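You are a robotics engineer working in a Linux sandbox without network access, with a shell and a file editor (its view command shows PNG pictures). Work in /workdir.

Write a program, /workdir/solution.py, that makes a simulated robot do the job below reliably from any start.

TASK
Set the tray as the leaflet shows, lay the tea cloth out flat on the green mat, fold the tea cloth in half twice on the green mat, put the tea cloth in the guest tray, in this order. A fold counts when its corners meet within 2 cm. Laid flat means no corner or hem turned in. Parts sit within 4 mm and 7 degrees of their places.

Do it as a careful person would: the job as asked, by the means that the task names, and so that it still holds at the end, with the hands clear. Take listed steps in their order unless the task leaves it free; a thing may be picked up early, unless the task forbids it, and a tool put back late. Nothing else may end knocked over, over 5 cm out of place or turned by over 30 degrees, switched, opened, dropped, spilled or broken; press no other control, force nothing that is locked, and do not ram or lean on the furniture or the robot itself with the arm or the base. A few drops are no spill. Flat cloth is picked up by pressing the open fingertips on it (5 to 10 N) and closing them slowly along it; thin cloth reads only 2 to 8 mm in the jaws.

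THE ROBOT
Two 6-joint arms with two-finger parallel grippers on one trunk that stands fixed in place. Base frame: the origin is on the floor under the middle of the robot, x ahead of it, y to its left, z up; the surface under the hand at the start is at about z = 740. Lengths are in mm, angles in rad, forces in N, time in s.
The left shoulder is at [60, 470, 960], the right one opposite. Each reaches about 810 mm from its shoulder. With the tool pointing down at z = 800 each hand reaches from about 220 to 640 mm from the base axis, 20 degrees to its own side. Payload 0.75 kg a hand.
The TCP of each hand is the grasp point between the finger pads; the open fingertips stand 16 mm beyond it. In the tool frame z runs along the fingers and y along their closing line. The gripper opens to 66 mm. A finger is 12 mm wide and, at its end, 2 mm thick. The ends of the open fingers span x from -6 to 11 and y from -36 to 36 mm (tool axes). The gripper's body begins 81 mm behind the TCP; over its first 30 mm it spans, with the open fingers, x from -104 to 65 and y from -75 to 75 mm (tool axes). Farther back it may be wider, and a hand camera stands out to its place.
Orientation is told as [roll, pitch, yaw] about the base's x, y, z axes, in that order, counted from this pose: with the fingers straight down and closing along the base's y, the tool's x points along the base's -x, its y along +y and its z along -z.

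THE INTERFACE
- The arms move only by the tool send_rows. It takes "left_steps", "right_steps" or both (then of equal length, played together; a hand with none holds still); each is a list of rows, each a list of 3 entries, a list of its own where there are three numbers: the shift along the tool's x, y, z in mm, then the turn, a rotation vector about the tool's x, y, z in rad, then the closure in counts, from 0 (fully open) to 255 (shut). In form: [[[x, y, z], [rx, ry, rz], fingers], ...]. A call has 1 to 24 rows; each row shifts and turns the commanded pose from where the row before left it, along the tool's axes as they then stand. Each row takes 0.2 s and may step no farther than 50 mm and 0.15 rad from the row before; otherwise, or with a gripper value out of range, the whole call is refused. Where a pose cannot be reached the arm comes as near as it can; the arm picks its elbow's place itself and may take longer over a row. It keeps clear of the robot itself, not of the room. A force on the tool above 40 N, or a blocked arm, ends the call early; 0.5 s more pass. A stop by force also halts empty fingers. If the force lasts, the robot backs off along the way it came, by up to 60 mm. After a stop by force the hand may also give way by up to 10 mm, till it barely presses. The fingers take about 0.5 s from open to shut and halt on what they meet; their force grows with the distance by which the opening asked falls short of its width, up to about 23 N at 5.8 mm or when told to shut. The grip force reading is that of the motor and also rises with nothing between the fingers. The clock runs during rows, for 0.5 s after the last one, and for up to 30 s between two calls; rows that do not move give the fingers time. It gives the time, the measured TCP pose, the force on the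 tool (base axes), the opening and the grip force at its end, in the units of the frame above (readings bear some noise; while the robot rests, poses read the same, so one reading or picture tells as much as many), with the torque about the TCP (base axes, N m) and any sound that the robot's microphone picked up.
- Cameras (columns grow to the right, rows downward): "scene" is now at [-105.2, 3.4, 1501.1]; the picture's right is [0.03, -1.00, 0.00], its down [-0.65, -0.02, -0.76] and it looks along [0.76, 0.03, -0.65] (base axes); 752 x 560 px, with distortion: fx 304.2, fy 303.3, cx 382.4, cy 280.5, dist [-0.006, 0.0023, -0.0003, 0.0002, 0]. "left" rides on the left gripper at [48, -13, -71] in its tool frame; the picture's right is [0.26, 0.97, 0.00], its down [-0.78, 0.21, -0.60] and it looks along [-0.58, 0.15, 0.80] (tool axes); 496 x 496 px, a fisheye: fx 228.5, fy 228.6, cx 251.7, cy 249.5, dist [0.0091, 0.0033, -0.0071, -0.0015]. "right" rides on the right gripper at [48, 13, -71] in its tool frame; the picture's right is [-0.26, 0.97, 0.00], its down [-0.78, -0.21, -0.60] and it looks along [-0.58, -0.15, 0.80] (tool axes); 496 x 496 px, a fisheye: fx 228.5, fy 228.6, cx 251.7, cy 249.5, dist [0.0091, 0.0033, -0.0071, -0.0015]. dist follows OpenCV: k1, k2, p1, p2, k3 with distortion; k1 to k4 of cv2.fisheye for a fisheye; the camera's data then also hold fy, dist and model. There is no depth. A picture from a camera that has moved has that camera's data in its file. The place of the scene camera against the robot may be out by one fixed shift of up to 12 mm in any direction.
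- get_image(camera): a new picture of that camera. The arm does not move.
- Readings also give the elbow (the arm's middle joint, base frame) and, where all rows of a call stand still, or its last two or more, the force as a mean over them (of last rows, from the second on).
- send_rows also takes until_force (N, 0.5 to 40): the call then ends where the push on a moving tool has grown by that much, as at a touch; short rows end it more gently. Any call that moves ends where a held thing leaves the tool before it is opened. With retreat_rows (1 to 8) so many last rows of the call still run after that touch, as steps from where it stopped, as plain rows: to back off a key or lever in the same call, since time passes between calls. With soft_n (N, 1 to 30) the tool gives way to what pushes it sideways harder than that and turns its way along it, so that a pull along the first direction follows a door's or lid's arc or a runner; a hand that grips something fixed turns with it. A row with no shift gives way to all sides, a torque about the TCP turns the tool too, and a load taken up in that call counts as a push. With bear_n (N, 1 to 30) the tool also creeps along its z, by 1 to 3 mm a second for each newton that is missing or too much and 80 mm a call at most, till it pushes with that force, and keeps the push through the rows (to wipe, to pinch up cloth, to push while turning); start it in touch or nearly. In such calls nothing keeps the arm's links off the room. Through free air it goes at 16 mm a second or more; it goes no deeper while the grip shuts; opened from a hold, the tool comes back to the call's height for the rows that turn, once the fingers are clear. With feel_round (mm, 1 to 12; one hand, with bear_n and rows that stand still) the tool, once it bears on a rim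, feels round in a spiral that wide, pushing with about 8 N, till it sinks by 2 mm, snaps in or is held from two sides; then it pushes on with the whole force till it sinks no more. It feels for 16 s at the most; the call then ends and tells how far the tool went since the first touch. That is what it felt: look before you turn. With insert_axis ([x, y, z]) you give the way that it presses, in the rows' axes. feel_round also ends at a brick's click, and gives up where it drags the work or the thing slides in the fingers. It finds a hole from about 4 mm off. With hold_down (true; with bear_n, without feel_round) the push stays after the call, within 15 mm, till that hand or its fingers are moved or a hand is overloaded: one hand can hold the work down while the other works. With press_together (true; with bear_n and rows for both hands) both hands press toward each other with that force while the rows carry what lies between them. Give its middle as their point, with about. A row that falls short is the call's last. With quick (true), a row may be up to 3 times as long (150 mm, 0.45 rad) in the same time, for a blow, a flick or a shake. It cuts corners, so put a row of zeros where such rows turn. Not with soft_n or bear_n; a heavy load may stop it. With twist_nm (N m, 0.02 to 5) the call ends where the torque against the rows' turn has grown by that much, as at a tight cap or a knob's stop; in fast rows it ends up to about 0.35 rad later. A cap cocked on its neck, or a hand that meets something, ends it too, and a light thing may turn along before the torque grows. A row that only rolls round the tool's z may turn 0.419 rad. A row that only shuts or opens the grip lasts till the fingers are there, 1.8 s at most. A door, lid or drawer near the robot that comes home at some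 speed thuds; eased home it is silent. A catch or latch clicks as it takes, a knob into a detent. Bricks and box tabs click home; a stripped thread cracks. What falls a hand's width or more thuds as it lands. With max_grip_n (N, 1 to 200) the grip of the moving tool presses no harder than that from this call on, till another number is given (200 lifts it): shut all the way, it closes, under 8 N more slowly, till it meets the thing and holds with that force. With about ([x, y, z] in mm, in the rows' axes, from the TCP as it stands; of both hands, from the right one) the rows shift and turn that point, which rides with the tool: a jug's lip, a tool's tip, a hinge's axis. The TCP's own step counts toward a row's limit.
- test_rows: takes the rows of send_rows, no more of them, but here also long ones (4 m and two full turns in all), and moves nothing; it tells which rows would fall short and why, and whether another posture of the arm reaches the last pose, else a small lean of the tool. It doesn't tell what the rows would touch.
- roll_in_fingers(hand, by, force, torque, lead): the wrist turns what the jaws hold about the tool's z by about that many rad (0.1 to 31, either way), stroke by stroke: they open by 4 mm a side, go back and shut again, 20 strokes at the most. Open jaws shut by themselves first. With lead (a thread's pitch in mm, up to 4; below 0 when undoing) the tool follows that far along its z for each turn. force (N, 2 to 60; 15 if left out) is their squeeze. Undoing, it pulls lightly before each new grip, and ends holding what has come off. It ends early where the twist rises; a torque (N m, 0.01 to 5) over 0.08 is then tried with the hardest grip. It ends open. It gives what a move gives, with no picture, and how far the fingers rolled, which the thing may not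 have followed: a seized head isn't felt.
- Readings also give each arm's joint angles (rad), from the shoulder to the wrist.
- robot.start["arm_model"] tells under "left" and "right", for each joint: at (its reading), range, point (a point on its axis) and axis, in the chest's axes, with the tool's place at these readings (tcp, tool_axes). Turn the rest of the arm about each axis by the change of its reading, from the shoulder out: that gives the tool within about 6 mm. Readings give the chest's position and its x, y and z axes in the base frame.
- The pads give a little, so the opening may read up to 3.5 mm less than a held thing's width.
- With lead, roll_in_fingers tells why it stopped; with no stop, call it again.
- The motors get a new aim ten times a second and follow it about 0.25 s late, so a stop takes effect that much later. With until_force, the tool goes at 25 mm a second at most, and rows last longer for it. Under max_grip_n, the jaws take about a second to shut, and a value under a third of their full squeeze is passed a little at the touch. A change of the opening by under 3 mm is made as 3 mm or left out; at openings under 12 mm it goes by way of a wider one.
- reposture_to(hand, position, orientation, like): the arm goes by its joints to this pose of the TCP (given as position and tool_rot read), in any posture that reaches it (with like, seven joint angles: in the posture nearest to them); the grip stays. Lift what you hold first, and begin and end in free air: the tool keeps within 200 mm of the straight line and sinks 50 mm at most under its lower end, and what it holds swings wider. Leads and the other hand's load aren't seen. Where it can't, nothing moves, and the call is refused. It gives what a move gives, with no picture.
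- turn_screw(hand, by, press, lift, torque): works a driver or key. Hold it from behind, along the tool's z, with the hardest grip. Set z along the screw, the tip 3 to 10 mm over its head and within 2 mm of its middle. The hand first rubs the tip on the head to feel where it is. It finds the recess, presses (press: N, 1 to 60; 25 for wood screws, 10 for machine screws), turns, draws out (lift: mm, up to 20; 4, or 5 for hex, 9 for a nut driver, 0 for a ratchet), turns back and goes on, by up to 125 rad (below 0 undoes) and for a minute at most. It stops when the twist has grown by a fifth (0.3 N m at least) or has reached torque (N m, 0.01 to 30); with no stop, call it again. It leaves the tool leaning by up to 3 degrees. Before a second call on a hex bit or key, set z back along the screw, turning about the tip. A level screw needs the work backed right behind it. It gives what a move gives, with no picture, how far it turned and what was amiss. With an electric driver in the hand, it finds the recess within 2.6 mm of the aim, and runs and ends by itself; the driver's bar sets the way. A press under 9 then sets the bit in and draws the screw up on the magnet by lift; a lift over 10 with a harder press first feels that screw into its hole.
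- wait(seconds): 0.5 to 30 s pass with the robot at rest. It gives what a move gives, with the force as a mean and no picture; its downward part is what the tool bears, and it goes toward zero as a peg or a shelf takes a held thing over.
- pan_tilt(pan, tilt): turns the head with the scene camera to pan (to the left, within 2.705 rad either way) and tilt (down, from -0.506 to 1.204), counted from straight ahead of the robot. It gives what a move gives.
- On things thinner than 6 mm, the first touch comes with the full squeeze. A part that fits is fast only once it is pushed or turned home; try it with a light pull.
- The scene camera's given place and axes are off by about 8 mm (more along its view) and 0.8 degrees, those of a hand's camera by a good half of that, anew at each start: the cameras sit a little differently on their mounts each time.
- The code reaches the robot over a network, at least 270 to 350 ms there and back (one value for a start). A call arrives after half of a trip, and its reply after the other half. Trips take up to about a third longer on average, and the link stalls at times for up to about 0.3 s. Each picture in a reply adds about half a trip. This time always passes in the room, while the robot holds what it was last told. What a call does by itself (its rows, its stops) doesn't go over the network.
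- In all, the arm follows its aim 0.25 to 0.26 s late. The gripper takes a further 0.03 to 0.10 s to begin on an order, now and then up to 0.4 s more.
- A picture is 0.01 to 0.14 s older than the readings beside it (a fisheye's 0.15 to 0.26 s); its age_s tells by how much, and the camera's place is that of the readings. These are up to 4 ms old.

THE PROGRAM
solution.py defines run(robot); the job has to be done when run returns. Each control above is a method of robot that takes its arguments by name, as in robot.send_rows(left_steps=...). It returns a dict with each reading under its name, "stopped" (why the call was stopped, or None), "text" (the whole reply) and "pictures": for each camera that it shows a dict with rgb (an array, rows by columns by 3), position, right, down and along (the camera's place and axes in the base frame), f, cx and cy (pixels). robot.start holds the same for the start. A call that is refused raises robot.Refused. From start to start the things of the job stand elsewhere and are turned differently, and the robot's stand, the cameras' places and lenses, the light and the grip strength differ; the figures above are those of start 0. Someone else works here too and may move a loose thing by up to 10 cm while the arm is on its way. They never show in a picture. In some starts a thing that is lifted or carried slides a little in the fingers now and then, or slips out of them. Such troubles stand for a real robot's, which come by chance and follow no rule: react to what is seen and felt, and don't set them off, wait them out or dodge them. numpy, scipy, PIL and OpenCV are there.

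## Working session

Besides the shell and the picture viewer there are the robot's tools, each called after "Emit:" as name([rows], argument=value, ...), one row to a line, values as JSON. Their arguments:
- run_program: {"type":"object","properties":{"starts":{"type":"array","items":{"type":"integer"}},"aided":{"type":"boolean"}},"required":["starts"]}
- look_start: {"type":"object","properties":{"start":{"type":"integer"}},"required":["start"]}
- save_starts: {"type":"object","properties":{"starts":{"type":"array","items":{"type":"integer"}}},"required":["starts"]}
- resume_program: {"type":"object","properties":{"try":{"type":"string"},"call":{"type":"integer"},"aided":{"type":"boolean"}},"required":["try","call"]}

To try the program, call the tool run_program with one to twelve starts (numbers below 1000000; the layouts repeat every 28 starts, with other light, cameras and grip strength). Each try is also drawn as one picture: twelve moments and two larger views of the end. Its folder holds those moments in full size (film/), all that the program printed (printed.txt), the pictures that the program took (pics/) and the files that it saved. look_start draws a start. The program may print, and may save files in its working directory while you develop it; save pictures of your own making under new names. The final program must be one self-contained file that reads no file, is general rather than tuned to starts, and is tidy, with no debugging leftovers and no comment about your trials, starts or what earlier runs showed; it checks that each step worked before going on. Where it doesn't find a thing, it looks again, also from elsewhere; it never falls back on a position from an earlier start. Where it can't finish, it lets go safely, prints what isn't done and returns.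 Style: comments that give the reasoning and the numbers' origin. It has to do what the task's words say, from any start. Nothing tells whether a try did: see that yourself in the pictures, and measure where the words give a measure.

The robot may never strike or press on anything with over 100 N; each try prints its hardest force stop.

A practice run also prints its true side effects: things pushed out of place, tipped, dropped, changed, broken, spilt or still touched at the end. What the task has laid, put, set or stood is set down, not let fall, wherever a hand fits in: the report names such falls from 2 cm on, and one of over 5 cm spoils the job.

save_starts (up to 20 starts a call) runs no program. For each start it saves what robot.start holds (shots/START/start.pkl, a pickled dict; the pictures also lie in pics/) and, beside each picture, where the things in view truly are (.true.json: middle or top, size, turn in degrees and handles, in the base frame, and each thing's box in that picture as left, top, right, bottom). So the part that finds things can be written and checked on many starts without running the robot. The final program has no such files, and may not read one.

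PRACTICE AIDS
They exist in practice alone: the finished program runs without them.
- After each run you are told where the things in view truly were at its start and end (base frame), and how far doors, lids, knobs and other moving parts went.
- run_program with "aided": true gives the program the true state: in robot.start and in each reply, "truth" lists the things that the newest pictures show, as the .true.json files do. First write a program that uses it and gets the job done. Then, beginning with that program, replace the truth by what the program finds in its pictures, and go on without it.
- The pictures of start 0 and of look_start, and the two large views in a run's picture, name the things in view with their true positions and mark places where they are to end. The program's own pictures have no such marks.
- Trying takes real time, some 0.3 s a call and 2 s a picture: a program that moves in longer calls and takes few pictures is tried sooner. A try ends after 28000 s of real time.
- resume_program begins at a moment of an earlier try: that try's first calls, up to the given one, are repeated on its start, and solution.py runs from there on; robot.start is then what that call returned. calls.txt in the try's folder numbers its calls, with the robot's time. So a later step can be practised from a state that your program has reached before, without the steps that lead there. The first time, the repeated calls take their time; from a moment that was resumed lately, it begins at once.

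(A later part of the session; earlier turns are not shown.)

```bash
cd /workdir && ls && ls runs | tail -12 && wc -l src/*.py
```

```text
chain.py
colstat.py
dev.py
devhead.py
edges.py
errmodel.py
exp
fingerfit.py
fric.py
fric2.py
kin.py
lib0.py
lsall.py
mk.py
pics
posefit.py
runs
shots
show.py
solution.py
src
start0
surv.py
t1.py
t2.py
t3.py
t4.py
t5.py
t6.py
t_acc.py
t_cal.py
tools.py
v
026_start14
027_start14
028_start14
029_start14
030_start14
031_start14
032_start1
032_start18
032_start2
032_start22
032_start26
032_start8
  146 src/10_geometry.py
  162 src/20_pictures.py
  180 src/30_calibration.py
  264 src/40_arms.py
   80 src/50_room.py
   80 src/70_seeing_cloth.py
  269 src/80_cloth.py
 1181 total
```

```bash
cd /workdir && cat src/10_geometry.py src/20_pictures.py
```

```text
import cv2
import numpy as np
from scipy.optimize import least_squares
from scipy.spatial.transform import Rotation

HANDS = ("left", "right")
SIDE = {"left": 1.0, "right": -1.0}
UP = np.array([0.0, 0.0, 1.0])
TABLE = 740.0                       # top of the table and of the mat


class Trouble(Exception):
    """A step could not be done; the text says which."""


# ---------------------------------------------------------------- geometry

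def unit(v):
    v = np.asarray(v, float)
    return v / (np.linalg.norm(v, axis=-1, keepdims=True) + 1e-12)


def norm(v):
    return np.linalg.norm(v, axis=-1)


def at(xy, z):
    """The point(s) xy at height z."""
    xy = np.asarray(xy, float)[..., :2]
    return np.concatenate([xy, np.broadcast_to(np.asarray(z, float), xy.shape[:-1])[..., None]], -1)


def heading(angle):
    return np.stack([np.cos(angle), np.sin(angle)], -1)


def bearing(v):
    return np.arctan2(v[..., 1], v[..., 0])


def wrap(angle, period=2 * np.pi):
    return (angle + period / 2) % period - period / 2


def turn(vector):
    return cv2.Rodrigues(np.asarray(vector, float))[0]


def turn_of(matrix):
    return Rotation.from_matrix(matrix).as_rotvec()


def about_z(a):
    c, s = np.cos(a), np.sin(a)
    return np.array([[c, -s, 0], [s, c, 0], [0, 0, 1.0]])


def about_y(a):
    c, s = np.cos(a), np.sin(a)
    return np.array([[c, 0, s], [0, 1.0, 0], [-s, 0, c]])


def tool_axes(yaw, tilt=0.0, toward=None):
    """Tool axes: fingers down, the hand camera looking along yaw, then the fingers
    swung by tilt toward the bearing `toward` (yaw itself if left out)."""
    toward = yaw if toward is None else toward
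    swing = turn(tilt * np.array([np.sin(toward), -np.cos(toward), 0.0]))
    return swing @ about_z(yaw) @ np.diag([-1.0, 1.0, -1.0])


def yaw_of(axes):
    return bearing(axes[:, 1]) - np.pi / 2


def left_of(v):
    return np.stack([-v[..., 1], v[..., 0]], -1)


def rectangle(place, size):
    """Corners, counter-clockwise from the near right, of a rectangle at (x, y, yaw)."""
    signs = np.array([[-1, -1], [1, -1], [1, 1], [-1, 1]]) * np.asarray(size) / 2
    return place[:2] + signs @ about_z(place[2])[:2, :2].T


def local(place, points):
    """Points in the axes of a thing at (x, y, yaw)."""
    return (np.asarray(points, float)[..., :2] - place[:2]) @ about_z(place[2])[:2, :2]


def world(place, points):
    return np.asarray(points, float) @ about_z(place[2])[:2, :2].T + place[:2]


# -------------------------------------------------------------- kinematics
# Lengths are those of robot.start["arm_model"] with all joints at zero. The
# reading's third joint is fixed and left out; the left arm's roll joints count
# the other way round.

SHOULDER = {"left": np.array([60.0, 470.0, 960.0]), "right": np.array([60.0, -470.0, 960.0])}
JOINT_SIGN = {"left": np.array([-1.0, 1, 1, -1, 1, -1]), "right": np.ones(6)}
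UPPER_ARM = np.array([59.6, 0.0, 300.0])
FOREARM = 300.0
HAND = 199.7
# The joints' ranges less a margin; the elbow and the wrist also stay clear of straight.
JOINT_LOW = np.array([-2.9, -1.7, 0.47, -2.9, 0.2, -2.9])
JOINT_HIGH = np.array([2.9, 1.17, 3.0, 2.9, 2.1, 2.9])


def forward(hand, q):
    """TCP, tool axes, elbow and wrist at joint angles q."""
    upper = about_z(q[0]) @ about_y(q[1])
    fore = upper @ about_y(q[2])
    axes = fore @ about_z(q[3]) @ about_y(q[4]) @ about_z(q[5])
    elbow = SHOULDER[hand] + upper @ UPPER_ARM
    wrist = elbow + FOREARM * fore[:, 2]
    return wrist + HAND * axes[:, 2], axes, elbow, wrist


def inverse(hand, position, axes):
    """Elbow-up joint angles for a pose, or None beyond the arm's length."""
    w = position - HAND * axes[:, 2] - SHOULDER[hand]
    a, kink = norm(UPPER_ARM), np.arctan2(UPPER_ARM[0], UPPER_ARM[2])
    cosine = (w @ w - a * a - FOREARM ** 2) / (2 * a * FOREARM)
    if abs(cosine) > 1:
        return None
    bend = np.arccos(cosine)
    q0 = np.arctan2(w[1], w[0])
    q1 = (np.arctan2(norm(w[:2]), w[2]) - kink
          - np.arctan2(FOREARM * np.sin(bend), a + FOREARM * cosine))
    q2 = bend + kink
    m = (about_z(q0) @ about_y(q1 + q2)).T @ axes
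    return np.array([q0, q1, q2, np.arctan2(m[1, 2], m[0, 2]),
                     np.arccos(np.clip(m[2, 2], -1, 1)), np.arctan2(m[2, 1], -m[2, 0])])


def camera_mount(hand):
    """Nominal place and axes (right, down, along) of a hand camera in its tool frame."""
    s = SIDE[hand]
    along = unit([-0.5767, 0.1528 * s, 0.8025])
    right = np.array([0.256 * s, 0.9667, 0.0])
    right = unit(right - along * (right @ along))
    return np.array([48.0, -12.7 * s, -70.7]), np.stack([right, np.cross(along, right), along], 1)


MOUNT = {hand: camera_mount(hand) for hand in HANDS}


# ---------------------------------------------------------------- pictures

def sample(image, pixels):
    """Image values at any array of (column, row) positions; zero outside."""
    pixels = np.asarray(pixels, np.float32)
    flat = pixels.reshape(-1, 2)
    padded = np.concatenate([flat, np.zeros((-len(flat) % 500 or 500, 2), np.float32)]).reshape(-1, 500, 2)
    values = cv2.remap(image, padded[..., 0], padded[..., 1], cv2.INTER_LINEAR)
    return values.reshape(-1, *image.shape[2:])[:len(flat)].reshape(*pixels.shape[:-1], *image.shape[2:])


class View:
    """A picture with its lens. position and axes begin as the robot gives them and
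    are then replaced by the calibrated ones."""

    def __init__(self, name, shot):
        self.name = name
        self.image = cv2.GaussianBlur(np.asarray(shot["rgb"], np.float32), (0, 0), 0.7)
        self.position = self.given_position = np.array(shot["position"], float)
        axes = np.stack([shot["right"], shot["down"], shot["along"]], 1)
        self.axes = self.given_axes = turn(turn_of(axes))
        self.centre = np.array([shot["cx"], shot["cy"]])
        self.focal = np.array([shot["f"], shot.get("fy", shot["f"])])
        self.fisheye = shot.get("model") == "fisheye"
        self.k = np.array(shot.get("dist", np.zeros(5)), float)
        if name in HANDS:
            shift, mount = MOUNT[name]
            tool = self.axes @ mount.T
            self.joints = inverse(name, self.position - tool @ shift, tool)

    def _stretch(self, t):
        """Radial factor of the lens at angle (fisheye) or tangent t."""
        k, t2 = self.k, t * t
        if self.fisheye:
            return 1 + t2 * (k[0] + t2 * (k[1] + t2 * (k[2] + t2 * k[3])))
        return 1 + t2 * (k[0] + t2 * (k[1] + t2 * k[4]))

    def project(self, points):
        p = (np.asarray(points, float) - self.position) @ self.axes
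        r = norm(p[..., :2]) + 1e-9
        t = np.minimum(np.arctan2(r, p[..., 2]), 1.4)
        t = t if self.fisheye else np.minimum(np.tan(t), 2.5)
        return self.centre + self.focal * p[..., :2] * (t * self._stretch(t) / r)[..., None]

    def rays(self, pixels):
        """Unit rays through pixels, in the camera's axes."""
        p = (np.asarray(pixels, float) - self.centre) / self.focal
        r = norm(p) + 1e-9
        t = r
        for _ in range(5):
            t = r / self._stretch(t)
        t = t if self.fisheye else np.arctan(t)
        return at(p * (np.sin(t) / r)[..., None], np.cos(t))

    def on_plane(self, pixels, z):
        rays = self.rays(pixels) @ self.axes.T
        return self.position + rays * ((z - self.position[2]) / np.minimum(rays[..., 2], -1e-3))[..., None]

    def colours(self, points):
        return sample(self.image, self.project(points))


class Plan:
    """A view redrawn from straight above on the level plane z; rows run along x."""

    def __init__(self, view, centre, size, z, scale):
        self.scale = scale
        self.origin = np.asarray(centre, float)[:2] - np.asarray(size) / 2
        rows, columns = (np.broadcast_to(size, 2) / scale).astype(int)
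        self.grid = self.origin + scale * np.moveaxis(np.mgrid[:rows, :columns], 0, -1)
        self.image = view.colours(at(self.grid, z))

    def blobs(self, mask, least_area):
        """Outlines (mm) of the mask's patches of at least that many mm2, largest first."""
        found = cv2.findContours(mask.astype(np.uint8), cv2.RETR_EXTERNAL, cv2.CHAIN_APPROX_NONE)[0]
        found = [c for c in found if cv2.contourArea(c) * self.scale ** 2 >= least_area]
        found.sort(key=cv2.contourArea, reverse=True)
        return [self.origin + self.scale * c[:, 0, ::-1] for c in found]


def area(outline):
    return cv2.contourArea(np.asarray(outline, np.float32))


def opened(mask, size):
    kernel = cv2.getStructuringElement(cv2.MORPH_ELLIPSE, (size, size))
    return cv2.morphologyEx(mask.astype(np.uint8), cv2.MORPH_OPEN, kernel) > 0


def closed(mask, size):
    kernel = cv2.getStructuringElement(cv2.MORPH_ELLIPSE, (size, size))
    return cv2.morphologyEx(mask.astype(np.uint8), cv2.MORPH_CLOSE, kernel) > 0


# Surfaces are told apart by a = log(G/R) and b = log(B/G), which shadows and exposure
# leave alone. Their usual (a, b): mat (0.17, -0.40), table (-0.11, -0.30), wood (-0.40,
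# -0.70), cloth (0.15, 0.30). The limits lie between these and allow for colour casts.

MAT_COLOUR = np.array([89.0, 106.0, 70.0])      # each camera's gains make the mat look so


def chroma(image):
    logs = np.log(image + 3.0)
    return logs[..., 1] - logs[..., 0], logs[..., 2] - logs[..., 1]


def is_mat(image):
    a, b = chroma(image)
    return (a > 0.06) & (a < 0.3) & (b < -0.22) & (image[..., 1] > 30)


def is_table(image):
    a, b = chroma(image)
    return (a < -0.02) & (a > -0.21) & (b < -0.15) & (b > -0.46) & (image[..., 0] > 70)


def is_wood(image):
    a, b = chroma(image)
    return (a < -0.24) & (b < -0.42) & (image[..., 0] > 45)


def is_blue(image):
    return (chroma(image)[1] > 0.06) & (image[..., 2] > image[..., 0] + 7)


def is_pale(image, limit=-0.25):
    """Less yellow than table, mat and wood: paper, china, the cloth's stripes and sheen."""
    return (chroma(image)[1] > limit) & (image.max(-1) > 45)


def is_bamboo(image):
    a, b = chroma(image)
    return (a < -0.1) & (a > -0.6) & (b < -0.52) & (image[..., 0] > 45)


def is_finger(image):
    return image.max(-1) < 42


def is_lit(image):
    return image.max(-1) > 60


def border(image, inside, outside, gap=4):
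    """Sub-pixel points where one kind of surface gives way to another, with outward normals."""
    found = cv2.findContours(opened(inside(image), 3).astype(np.uint8), cv2.RETR_LIST, cv2.CHAIN_APPROX_NONE)[0]
    found = [c[:, 0].astype(float) for c in found if len(c) > 60]
    if not found:
        return np.zeros((0, 2)), np.zeros((0, 2))
    points = np.concatenate([c[::2] for c in found])
    along = np.concatenate([(np.roll(c, -4, 0) - np.roll(c, 4, 0))[::2] for c in found])
    normals = unit(along[:, ::-1] * [-1, 1])
    steps = np.arange(-gap, gap + 1.01, 0.5)
    cuts = sample(image, points[:, None] + steps[:, None] * normals[:, None])
    clean = inside(cuts[:, :2]).all(1) & outside(cuts[:, -2:]).all(1)
    points, normals, cuts = points[clean], normals[clean], cuts[clean]
    change = cuts[:, -1] - cuts[:, 0]
    share = np.einsum("nsk,nk->ns", cuts - cuts[:, :1], change) / (change ** 2).sum(1)[:, None]
    offsets = steps[-1] - 0.5 * (np.clip(share, 0, 1).sum(1) - 0.5)
    return points + offsets[:, None] * normals, normals
```

```bash
cd /workdir && cat src/30_calibration.py src/40_arms.py
```

```text
# ------------------------------------------------------------- calibration
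# The readings are off by degrees, but in a steady way: each joint has an offset, each
# arm's foot and each camera a small shift. These are fitted at the start, together with
# the places of mat and tray, so that the edges of mat, tray and fingertips fall where
# the pictures show them. All later work is done in the frame that results.

MAT_SIZE = np.array([380.0, 400.0])
TRAY_SIZE = np.array([300.0, 206.0])
TRAY_TOP = TABLE + 16.0
# A fingertip's outline in the tool frame, with y counted outward from its pad: the
# tip's two corners, a point up its back and one up its pad. Triangulated from hand
# pictures at several openings; the finger on the camera's side comes first.
FINGERTIP = np.array([
    [[8.43, 0.48, 17.97], [-1.24, 0.02, 16.33], [13.38, 12.06, -7.6], [-12.37, 3.21, -11.6]],
    [[8.45, 0.11, 16.77], [-1.44, -0.07, 16.35], [12.49, 14.37, -7.6], [-11.76, 2.85, -11.6]]])
TIP = np.array([3.5, 0.0, 16.5])    # the middle between the fingertips

# What is fitted, and how far (mm, rad) it is expected to lie from the given value.
ARM_SPREAD = np.r_[0.02, 0.02, 0.02, 0.05, 0.05, 0.06,     # joint offsets
                   5, 5, 4, 0.005, 0.005,                  # the foot's shift and lean
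                   4, 4, 4, 0.005, 0.005, 0.005]           # the camera on its mount
SPREAD = {"left": ARM_SPREAD, "right": ARM_SPREAD, "scene": np.r_[9, 9, 9, 0.01, 0.01, 0.01],
          "mat": np.r_[40, 40, 0.1], "tray": np.r_[40, 40, 0.1]}


class Calibration:
    def __init__(self, mat, tray):
        self.guess = {name: np.zeros(len(spread)) for name, spread in SPREAD.items()}
        self.guess.update(mat=np.array(mat, float), tray=np.array(tray, float))
        self.value = {name: guess.copy() for name, guess in self.guess.items()}
        self.sightings = []
        self.gain = {}

    def tool(self, hand, q):
        """True TCP and tool axes at read joint angles."""
        x = self.value[hand]
        position, axes = forward(hand, q + x[:6])[:2]
        lean = turn([x[9], x[10], 0])
        return SHOULDER[hand] + x[6:9] + lean @ (position - SHOULDER[hand]), lean @ axes

    def joints(self, hand, position, axes):
        """The joint readings at which the tool truly has this pose; None if out of reach."""
        x = self.value[hand]
        back = turn([x[9], x[10], 0]).T
        q = inverse(hand, SHOULDER[hand] + back @ (position - SHOULDER[hand] - x[6:9]), back @ axes)
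        if q is None or (q - x[:6] < JOINT_LOW).any() or (q - x[:6] > JOINT_HIGH).any():
            return None
        return q - x[:6]

    def mount(self, hand):
        x = self.value[hand]
        return MOUNT[hand][0] + x[11:14], turn(x[14:17]) @ MOUNT[hand][1]

    def place(self, view):
        """Give a view its true position and axes."""
        if view.name in HANDS:
            view.tcp, view.tool = self.tool(view.name, view.joints)
            shift, axes = self.mount(view.name)
            view.position, view.axes = view.tcp + view.tool @ shift, view.tool @ axes
        else:
            x = self.value["scene"]
            view.position, view.axes = view.given_position + x[:3], turn(x[3:]) @ view.given_axes
        return view

    def _edges(self, kind, view):
        """The model's edges as (from, to), each with its surface on the left as seen."""
        if kind == "fingers":
            lines = []
            for s in (1.0, -1.0):
                near, far, back, pad = (FINGERTIP[int(s == SIDE[view.name])] + [0, view.opening / 2, 0]) * [1, s, 1]
                lines += [np.array(line)[::int(s)] for line in ((back, near), (near, far), (far, pad))]
            return view.tcp + np.array(lines) @ view.tool.T
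        corners = rectangle(self.value[kind], MAT_SIZE if kind == "mat" else TRAY_SIZE)
        lines = at(np.stack([corners, np.roll(corners, -1, 0)], 1), TABLE)
        if kind == "mat":
            return lines[[0, 2, 3]]     # the leaflet may stand on the far edge
        facing = np.cross(lines[:, 1] - lines[:, 0], view.position - lines[:, 0])[:, 2] < 0
        lines[~facing, :, 2] = TRAY_TOP
        return lines

    def balance(self, views):
        """Take one camera's colour cast and exposure from the middle of the mat."""
        points = at(world(self.value["mat"], np.mgrid[-130:130:10, -130:130:10].reshape(2, -1).T), TABLE)
        colours = np.concatenate([view.colours(points) for view in views])
        green = (colours[:, 1] > 50) & (colours[:, 1] > colours[:, 0]) & (colours[:, 1] > colours[:, 2])
        if green.sum() > 100:
            gain = self.gain[views[0].name] = np.float32(MAT_COLOUR / np.median(colours[green], 0))
            for view in views:
                view.image *= gain

    def add(self, view):
        kinds = [("mat", is_mat, is_table, 4), ("tray", is_wood, is_table, 4)]
        if view.name in HANDS:
            kinds.append(("fingers", is_finger, is_lit, 3))
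        for kind, inside, outside, gap in kinds:
            pixels, normals = border(view.image, inside, outside, gap)
            rays = view.rays(pixels)
            self.sightings.append((view, kind, rays, unit(view.rays(pixels + normals) - rays)))

    def _match(self, sighting, gate):
        """The border points within gate (rad) of a model edge that runs their way, and which."""
        view, kind, rays, normals = sighting
        lines = self._edges(kind, self.place(view)) - view.position
        planes = unit(np.cross(lines[:, 0], lines[:, 1]))
        seen = rays @ view.axes.T
        across = np.cross(planes[None], seen[:, None])
        span = lines[:, 1] - lines[:, 0]
        share = -(across * lines[:, 0]).sum(-1) / ((across * span).sum(-1) + 1e-12)
        ahead = ((lines[:, 0] + share[..., None] * span) * seen[:, None]).sum(-1) > 0
        margin = 0.12 if kind == "fingers" else 0.04
        fits = ahead & (abs(share - 0.5) < 0.5 - margin) & (normals @ view.axes.T @ planes.T > 0.85)
        miss = np.where(fits, abs(seen @ planes.T), np.inf)
        good = miss.min(1) < gate
        return view, kind, rays[good], miss.argmin(1)[good]

    def _misses(self, match):
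        view, kind, rays, which = match
        lines = self._edges(kind, self.place(view)) - view.position
        return (rays @ view.axes.T * unit(np.cross(lines[:, 0], lines[:, 1]))[which]).sum(1)

    def solve(self, gates=(0.2, 0.12, 0.06, 0.03, 0.015, 0.008, 0.006, 0.006)):
        """Gauss-Newton with a gate that narrows. Returns the number of points that fit,
        by camera and kind."""
        first = dict(zip(SPREAD, np.cumsum([0] + [len(s) for s in SPREAD.values()])))
        spread = np.concatenate(list(SPREAD.values()))
        for gate in gates:
            # Other wood lies near the tray, so it is matched only once the mat has been.
            matches = [self._match(s, gate) for s in self.sightings if s[1] != "tray" or gate < 0.1]
            matches = [m for m in matches if len(m[3]) > 5]
            for _ in range(2):
                normal = np.eye(len(spread))
                slope = np.concatenate([self.value[n] - self.guess[n] for n in SPREAD]) / spread
                for match in matches:
                    miss = self._misses(match)
                    jacobian = np.zeros((len(miss), len(spread)))
                    for name in (match[0].name, match[1]):
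                        for i, step in enumerate(SPREAD.get(name, ())):
                            self.value[name][i] += 1e-3 * step
                            jacobian[:, first[name] + i] = (self._misses(match) - miss) / 1e-3
                            self.value[name][i] -= 1e-3 * step
                    # Points along one edge share their errors: an edge counts as 10 points at most.
                    counts = np.bincount(match[3])[match[3]]
                    weight = np.minimum(1, 10 / counts) / ((gate / 3) ** 2 + miss ** 2)
                    normal += jacobian.T @ (weight[:, None] * jacobian)
                    slope += jacobian.T @ (weight * miss)
                change = -np.linalg.solve(normal, slope) * spread
                for name in SPREAD:
                    self.value[name] += change[first[name]:first[name] + len(SPREAD[name])]
        fitted = {}
        for view, kind, rays, _ in matches:
            fitted[view.name, kind] = fitted.get((view.name, kind), 0) + len(rays)
        return fitted


def box_of(outline):
    """Place (x, y, yaw within 45 degrees) and size of the smallest rectangle round an outline."""
    centre, size, angle = cv2.minAreaRect(np.asarray(outline, np.float32))
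    yaw = wrap(np.radians(angle), np.pi / 2)
    swapped = abs(wrap(np.radians(angle) - yaw, np.pi)) > 1
    return np.r_[centre, yaw], np.array(size[::-1] if swapped else size)


def find_mat_and_tray(scene):
    """Rough places of mat and tray in a scene picture; None for what is not there."""
    plan = Plan(scene, (500, 0), (700, 1500), TABLE, 3.0)
    mat = tray = None
    for outline in plan.blobs(opened(is_mat(plan.image), 5), 0.5 * MAT_SIZE.prod())[:1]:
        mat, size = box_of(outline)
        mat[:2] = world(mat, (MAT_SIZE - size) / 2)     # measured from the near right corner
    least = 0.25
    for outline in plan.blobs(opened(is_wood(plan.image), 5), 0.6 * TRAY_SIZE.prod()):
        place, size = box_of(outline)
        if size[1] > size[0]:
            place[2], size = wrap(place[2] + np.pi / 2, np.pi), size[::-1]
        misfit = abs(np.log(size / TRAY_SIZE)).max()
        if misfit < least:
            tray, least = place, misfit
    return mat, tray


# ------------------------------------------------------------------ motion
# A joint comes to rest short of its aim by its friction, and the shoulder and elbow sag.
# Both were read off joint angles against commands and are added to the aim beforehand.

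FRICTION = np.array([2.3, 12.5, 7.0, 2.5, 3.0, 2.5]) * 1e-3     # rad
TAKE_UP = np.array([2.0, 2.0, 5.0, 4.0, 4.0, 4.0]) * 1e-3       # travel over which it is added
STIFFNESS = 2.0                         # N per mm that the aim lies below a surface
FULL_OPEN = 66.0
FAST, STEADY, SLOW = 34.0, 20.0, 8.0    # mm a row
TURN_ARM = 300.0                        # a turn of 1 rad counts as so many mm of path


def sag(hand, q):
    elbow, wrist = (norm((p - SHOULDER[hand])[:2]) for p in forward(hand, q)[2:])
    return np.array([0, 2.3e-5 * (elbow + 1.4 * wrist), 2.7e-5 * (wrist - elbow), 0, 0, 0])


def between(a, b, share):
    """The pose that share of the way from pose a to pose b."""
    return a[0] + share * (b[0] - a[0]), a[1] @ turn(share * turn_of(a[1].T @ b[1]))


class Arms:
    """Both arms in the calibrated frame. A pose is (fingertips' middle, tool axes)."""

    def __init__(self, robot):
        self.robot = robot
        self.calibration = Calibration(np.zeros(3), np.zeros(3))
        self.q, self.opening, self.force = {}, {}, {}
        self._read(robot.start)
        self.aim = {hand: self.q[hand] - sag(hand, self.q[hand]) for hand in HANDS}
        self.closure = {hand: 0 for hand in HANDS}

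    def _read(self, reply):
        self.reply = reply
        for hand in HANDS:
            axes = Rotation.from_euler("xyz", reply[hand + "_tool_rot"]).as_matrix() @ tool_axes(0.0)
            q = inverse(hand, np.array(reply[hand + "_position"], float), axes)
            read = np.array(reply[hand + "_joint angles"])[[0, 1, 3, 4, 5, 6]] * JOINT_SIGN[hand]
            self.q[hand] = q if q is not None and abs(q - read).max() < 0.02 else read
            self.opening[hand] = reply[hand + "_grip_width"]
            self.force[hand] = np.array(reply.get(hand + "_mean force", reply[hand + "_contact_force"]))

    def pose(self, hand):
        position, axes = self.calibration.tool(hand, self.q[hand])
        return position + axes @ TIP, axes

    def joints(self, hand, pose):
        return self.calibration.joints(hand, pose[0] - pose[1] @ TIP, pose[1])

    def look(self, camera):
        view = View(camera, self.robot.get_image(camera=camera)["pictures"][camera])
        view.opening = self.opening.get(camera)
        view.image *= self.calibration.gain.get(camera, 1)
        return self.calibration.place(view)

    def _send(self, aims, **options):
        """Play joint aims, one a row and hand. Returns why it stopped early, or None."""
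        count = len(next(iter(aims.values())))
        size = int(np.ceil(count / np.ceil(count / 24)))
        for first in range(0, count, size):
            steps = {}
            for hand, series in aims.items():
                steps[hand + "_steps"] = rows = []
                position, axes = forward(hand, self.aim[hand])[:2]
                for aim, closure in series[first:first + size]:
                    ahead, turned = forward(hand, aim)[:2]
                    shift, twist = (ahead - position) @ axes, turn_of(axes.T @ turned)
                    rows.append([shift.round(3).tolist(), twist.round(5).tolist(), int(closure)])
                    position, axes, self.aim[hand], self.closure[hand] = ahead, turned, aim, closure
            reply = self.robot.send_rows(**steps, **options)
            self._read(reply)
            if reply["stopped"]:
                for hand in aims:       # a stop sets the command to the measured pose
                    self.aim[hand] = self.q[hand].copy()
                return reply["stopped"]
        return None

    def _track(self, hand, poses, lengths, shares):
        """Joint angles at those shares of a chain of straight lines from the present pose."""
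        chain = [self.pose(hand)] + poses
        ends = np.r_[0, np.cumsum(lengths)]
        track = []
        for s in shares * ends[-1]:
            i = min(np.searchsorted(ends, s, "right"), len(poses)) - 1
            track.append(self.joints(hand, between(chain[i], chain[i + 1], (s - ends[i]) / lengths[i])))
        if track[-1] is None:
            raise Trouble("the %s hand can't reach %s" % (hand, poses[-1][0].round()))
        # Where the line leaves the arm's range, the joints go straight across the gap.
        track = [self.q[hand]] + track
        known = [i for i, q in enumerate(track) if q is not None]
        return np.array([np.interp(np.arange(1, len(track)), known, [track[i][j] for i in known])
                         for j in range(6)]).T

    def _lengths(self, hand, poses):
        chain = [self.pose(hand)] + poses
        return [max(norm(b[0] - a[0]), TURN_ARM * norm(turn_of(a[1].T @ b[1])), 1e-3)
                for a, b in zip(chain, chain[1:])]

    def move(self, paths, speed=FAST, opening=None, free=True, **options):
        """Move hands through poses: paths is {hand: pose or list of poses}. Paths with equally
        many poses keep step. free says that the hands end clear of everything. Returns why
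        the move stopped early, or None."""
        paths = {hand: path if isinstance(path, list) else [path] for hand, path in paths.items()}
        lengths = {hand: self._lengths(hand, path) for hand, path in paths.items()}
        if len({len(path) for path in paths.values()}) == 1:
            lengths = dict.fromkeys(paths, np.max(list(lengths.values()), 0))
        length = max(sum(legs) for legs in lengths.values())
        count = int(np.ceil(length / speed))
        while True:
            # Ease in and out, so that nothing swings and the joints end on their friction's edge.
            pace = np.ones(count)
            if length > 8:
                pace = np.r_[0.5, pace[1:], 0.55, 0.25]
            shares = np.cumsum(pace) / pace.sum()
            aims, leans = {}, {}
            for hand, path in paths.items():
                closure = self.closure[hand] if opening is None else self.counts(opening)
                before = self.q[hand]
                lean = np.clip((self.aim[hand] + sag(hand, before) - before) / FRICTION, -1, 1)
                aims[hand], sure = [], np.zeros(6)
                for q in self._track(hand, path, lengths[hand], shares):
                    lean = np.clip(lean + (q - before) / TAKE_UP, -1, 1)
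                    sure = np.where((q - before) * lean >= 0, sure + abs(q - before), 0)
                    aims[hand].append((q - sag(hand, q) + lean * FRICTION, closure))
                    before = q
                leans[hand] = lean, sure > 2 * TAKE_UP
            if all(self._within_a_row(hand, aims[hand]) for hand in aims):
                break
            count += 1 + count // 4
        stopped = self._send(aims, **options)
        if free and not stopped:
            # What a joint still lacks is a steady error of the aim; later moves make up for it.
            for hand, (lean, moved) in leans.items():
                resting = self.q[hand] - sag(hand, self.q[hand]) + lean * FRICTION
                self.aim[hand] = np.where(moved, resting, self.aim[hand])
        return stopped

    def _within_a_row(self, hand, aims):
        poses = [forward(hand, aim)[:2] for aim in [self.aim[hand]] + [a[0] for a in aims]]
        return all(norm(b[0] - a[0]) < 49 and norm(turn_of(a[1].T @ b[1])) < 0.147
                   for a, b in zip(poses, poses[1:]))

    def centre(self, targets, offset=np.zeros(3), within=0.7):
        """Bring the fingertips, or a point at that offset from them in the tool's axes, over
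        {hand: (x, y)}. Only the arm's foot and the wrist turn: they have little friction."""
        def spot(hand, q):
            position, axes = self.calibration.tool(hand, q)
            return (position + axes @ (TIP + offset))[:2]

        for _ in range(4):
            aims = {}
            for hand, target in targets.items():
                here = spot(hand, self.q[hand])
                if norm(target[:2] - here) > within:
                    joints = np.eye(6)[[0, 4]]
                    levers = np.array([spot(hand, self.q[hand] + 1e-3 * j) - here for j in joints]) / 1e-3
                    change = np.linalg.solve(levers.T, target[:2] - here) @ joints
                    aims[hand] = [(self.aim[hand] + np.clip(1.1 * change, -0.03, 0.03), self.closure[hand])]
            if not aims or self._send(aims):
                break

    @staticmethod
    def counts(opening):
        return int(round(255 * (1 - np.clip(opening / FULL_OPEN, 0, 1))))

    def grip(self, hands, openings, **options):
        """Rows that stand still and take the fingers through these openings (mm)."""
        return self._send({hand: [(self.aim[hand], self.counts(w)) for w in openings] for hand in hands}, **options)

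    def glide(self, hands, openings):
        """The same at an even 0.2 s a row: a slight roll to and fro keeps rows from waiting."""
        roll = np.array([0, 0, 0, 0, 0, 0.002])
        return self._send({hand: [(self.aim[hand] + i % 2 * roll, self.counts(w)) for i, w in enumerate(openings)]
                           for hand in hands})

    def press(self, hands, force):
        """With the fingertips on something, shift their aim until they push with about that force."""
        for _ in range(3):
            aims = {}
            for hand in hands:
                excess = self.force[hand][2] - force
                position, axes = forward(hand, self.aim[hand])[:2]
                aim = inverse(hand, position + UP * np.clip(excess / STIFFNESS, -4, 3), axes)
                if abs(excess) > 2.5 and aim is not None:
                    aims[hand] = [(aim, self.closure[hand])]
            if not aims or self._send(aims):
                break

    def reaches(self, hand, pose):
        q = self.joints(hand, pose)
        return q is not None and q[2] > 0.56        # leaves the elbow room for corrections

    def swung(self, hand, point, axes, least=0.0, most=1.3):
        """A pose at point: these axes with the fingers swung away from the shoulder just as
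        far as the reach needs. None if there is none."""
        outward = bearing(point - SHOULDER[hand])
        for tilt in np.arange(least, most + 1e-6, 0.03):
            pose = np.array(point, float), turn(tilt * np.array([np.sin(outward), -np.cos(outward), 0])) @ axes
            if self.reaches(hand, pose):
                return pose
        return None

    def reaching(self, hand, point, yaw=None, least=0.0, most=1.0):
        """The same from upright fingers."""
        yaw = bearing(point - SHOULDER[hand]) if yaw is None else yaw
        return self.swung(hand, point, tool_axes(yaw), least, most)

    def parked(self, hand):
        """Beside the table's middle, where the hand hides nothing from the scene camera."""
        return np.array([290.0, 640.0 * SIDE[hand], 985.0]), tool_axes(0.0)

    def park(self, hands=HANDS):
        paths = {}
        for hand in hands:
            position, axes = self.pose(hand)
            # Up first: at 900 the fingertips clear all that stands on the table.
            rise = self.swung(hand, at(position, 900.0), axes) if position[2] < 880 else None
            paths[hand] = ([rise] if rise else []) + [self.parked(hand)]
        self.move(paths)


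def calibrate(arms):
    """Find mat and tray, and fit the errors of arms and cameras."""
    arms.park()
    for pan, tilt in ((0.0, 0.85), (0.0, 0.7), (0.25, 0.95), (-0.25, 0.95)):
        arms.robot.pan_tilt(pan=pan, tilt=tilt)
        arms.robot.wait(seconds=0.5)
        scene = arms.look("scene")
        mat, tray = find_mat_and_tray(scene)
        if mat is not None and tray is not None:
            break
    else:
        raise Trouble("the green mat or the guest tray was not found")
    calibration = arms.calibration = Calibration(mat, tray)
    views = {"scene": [scene], "left": [], "right": []}
    # Each hand looks at the edges from places and turns that move every joint. Entries:
    # x from the mat's middle, y from it toward the hand's side, height, yaw inward, tilt.
    near_mat = [(-160, 40, 980, 0.2, 0.0), (-60, 20, 900, 0.9, 0.4), (-150, 0, 890, -0.1, 0.0)]
    aside = [(-130, 290, 960, 0.5, 0.0), (0, 270, 900, 0.8, 0.0), (-140, 250, 900, 0.0, 0.35)]
    for first in HANDS:
        for stations in zip(near_mat, aside):
            poses = {}
            for hand in HANDS:
                x, y, z, yaw, tilt = stations[hand != first]
                point = at(mat[:2] + [x, y * SIDE[hand]], z)
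                point[0] = np.clip(point[0], 280, 430)      # short of the leaflet
                poses[hand] = arms.reaching(hand, point, -yaw * SIDE[hand], tilt)
            arms.move({hand: pose for hand, pose in poses.items() if pose})
            arms.grip(HANDS, [FULL_OPEN])
            for hand in HANDS:
                views[hand].append(arms.look(hand))
    for series in views.values():
        calibration.balance(series)
        for view in series:
            calibration.add(view)
    fitted = calibration.solve()
    calibration.sightings = []
    for hand in HANDS:
        if fitted.get((hand, "mat"), 0) < 200 or fitted.get((hand, "fingers"), 0) < 100:
            raise Trouble("the %s hand's camera could not be calibrated" % hand)
    return fitted
```

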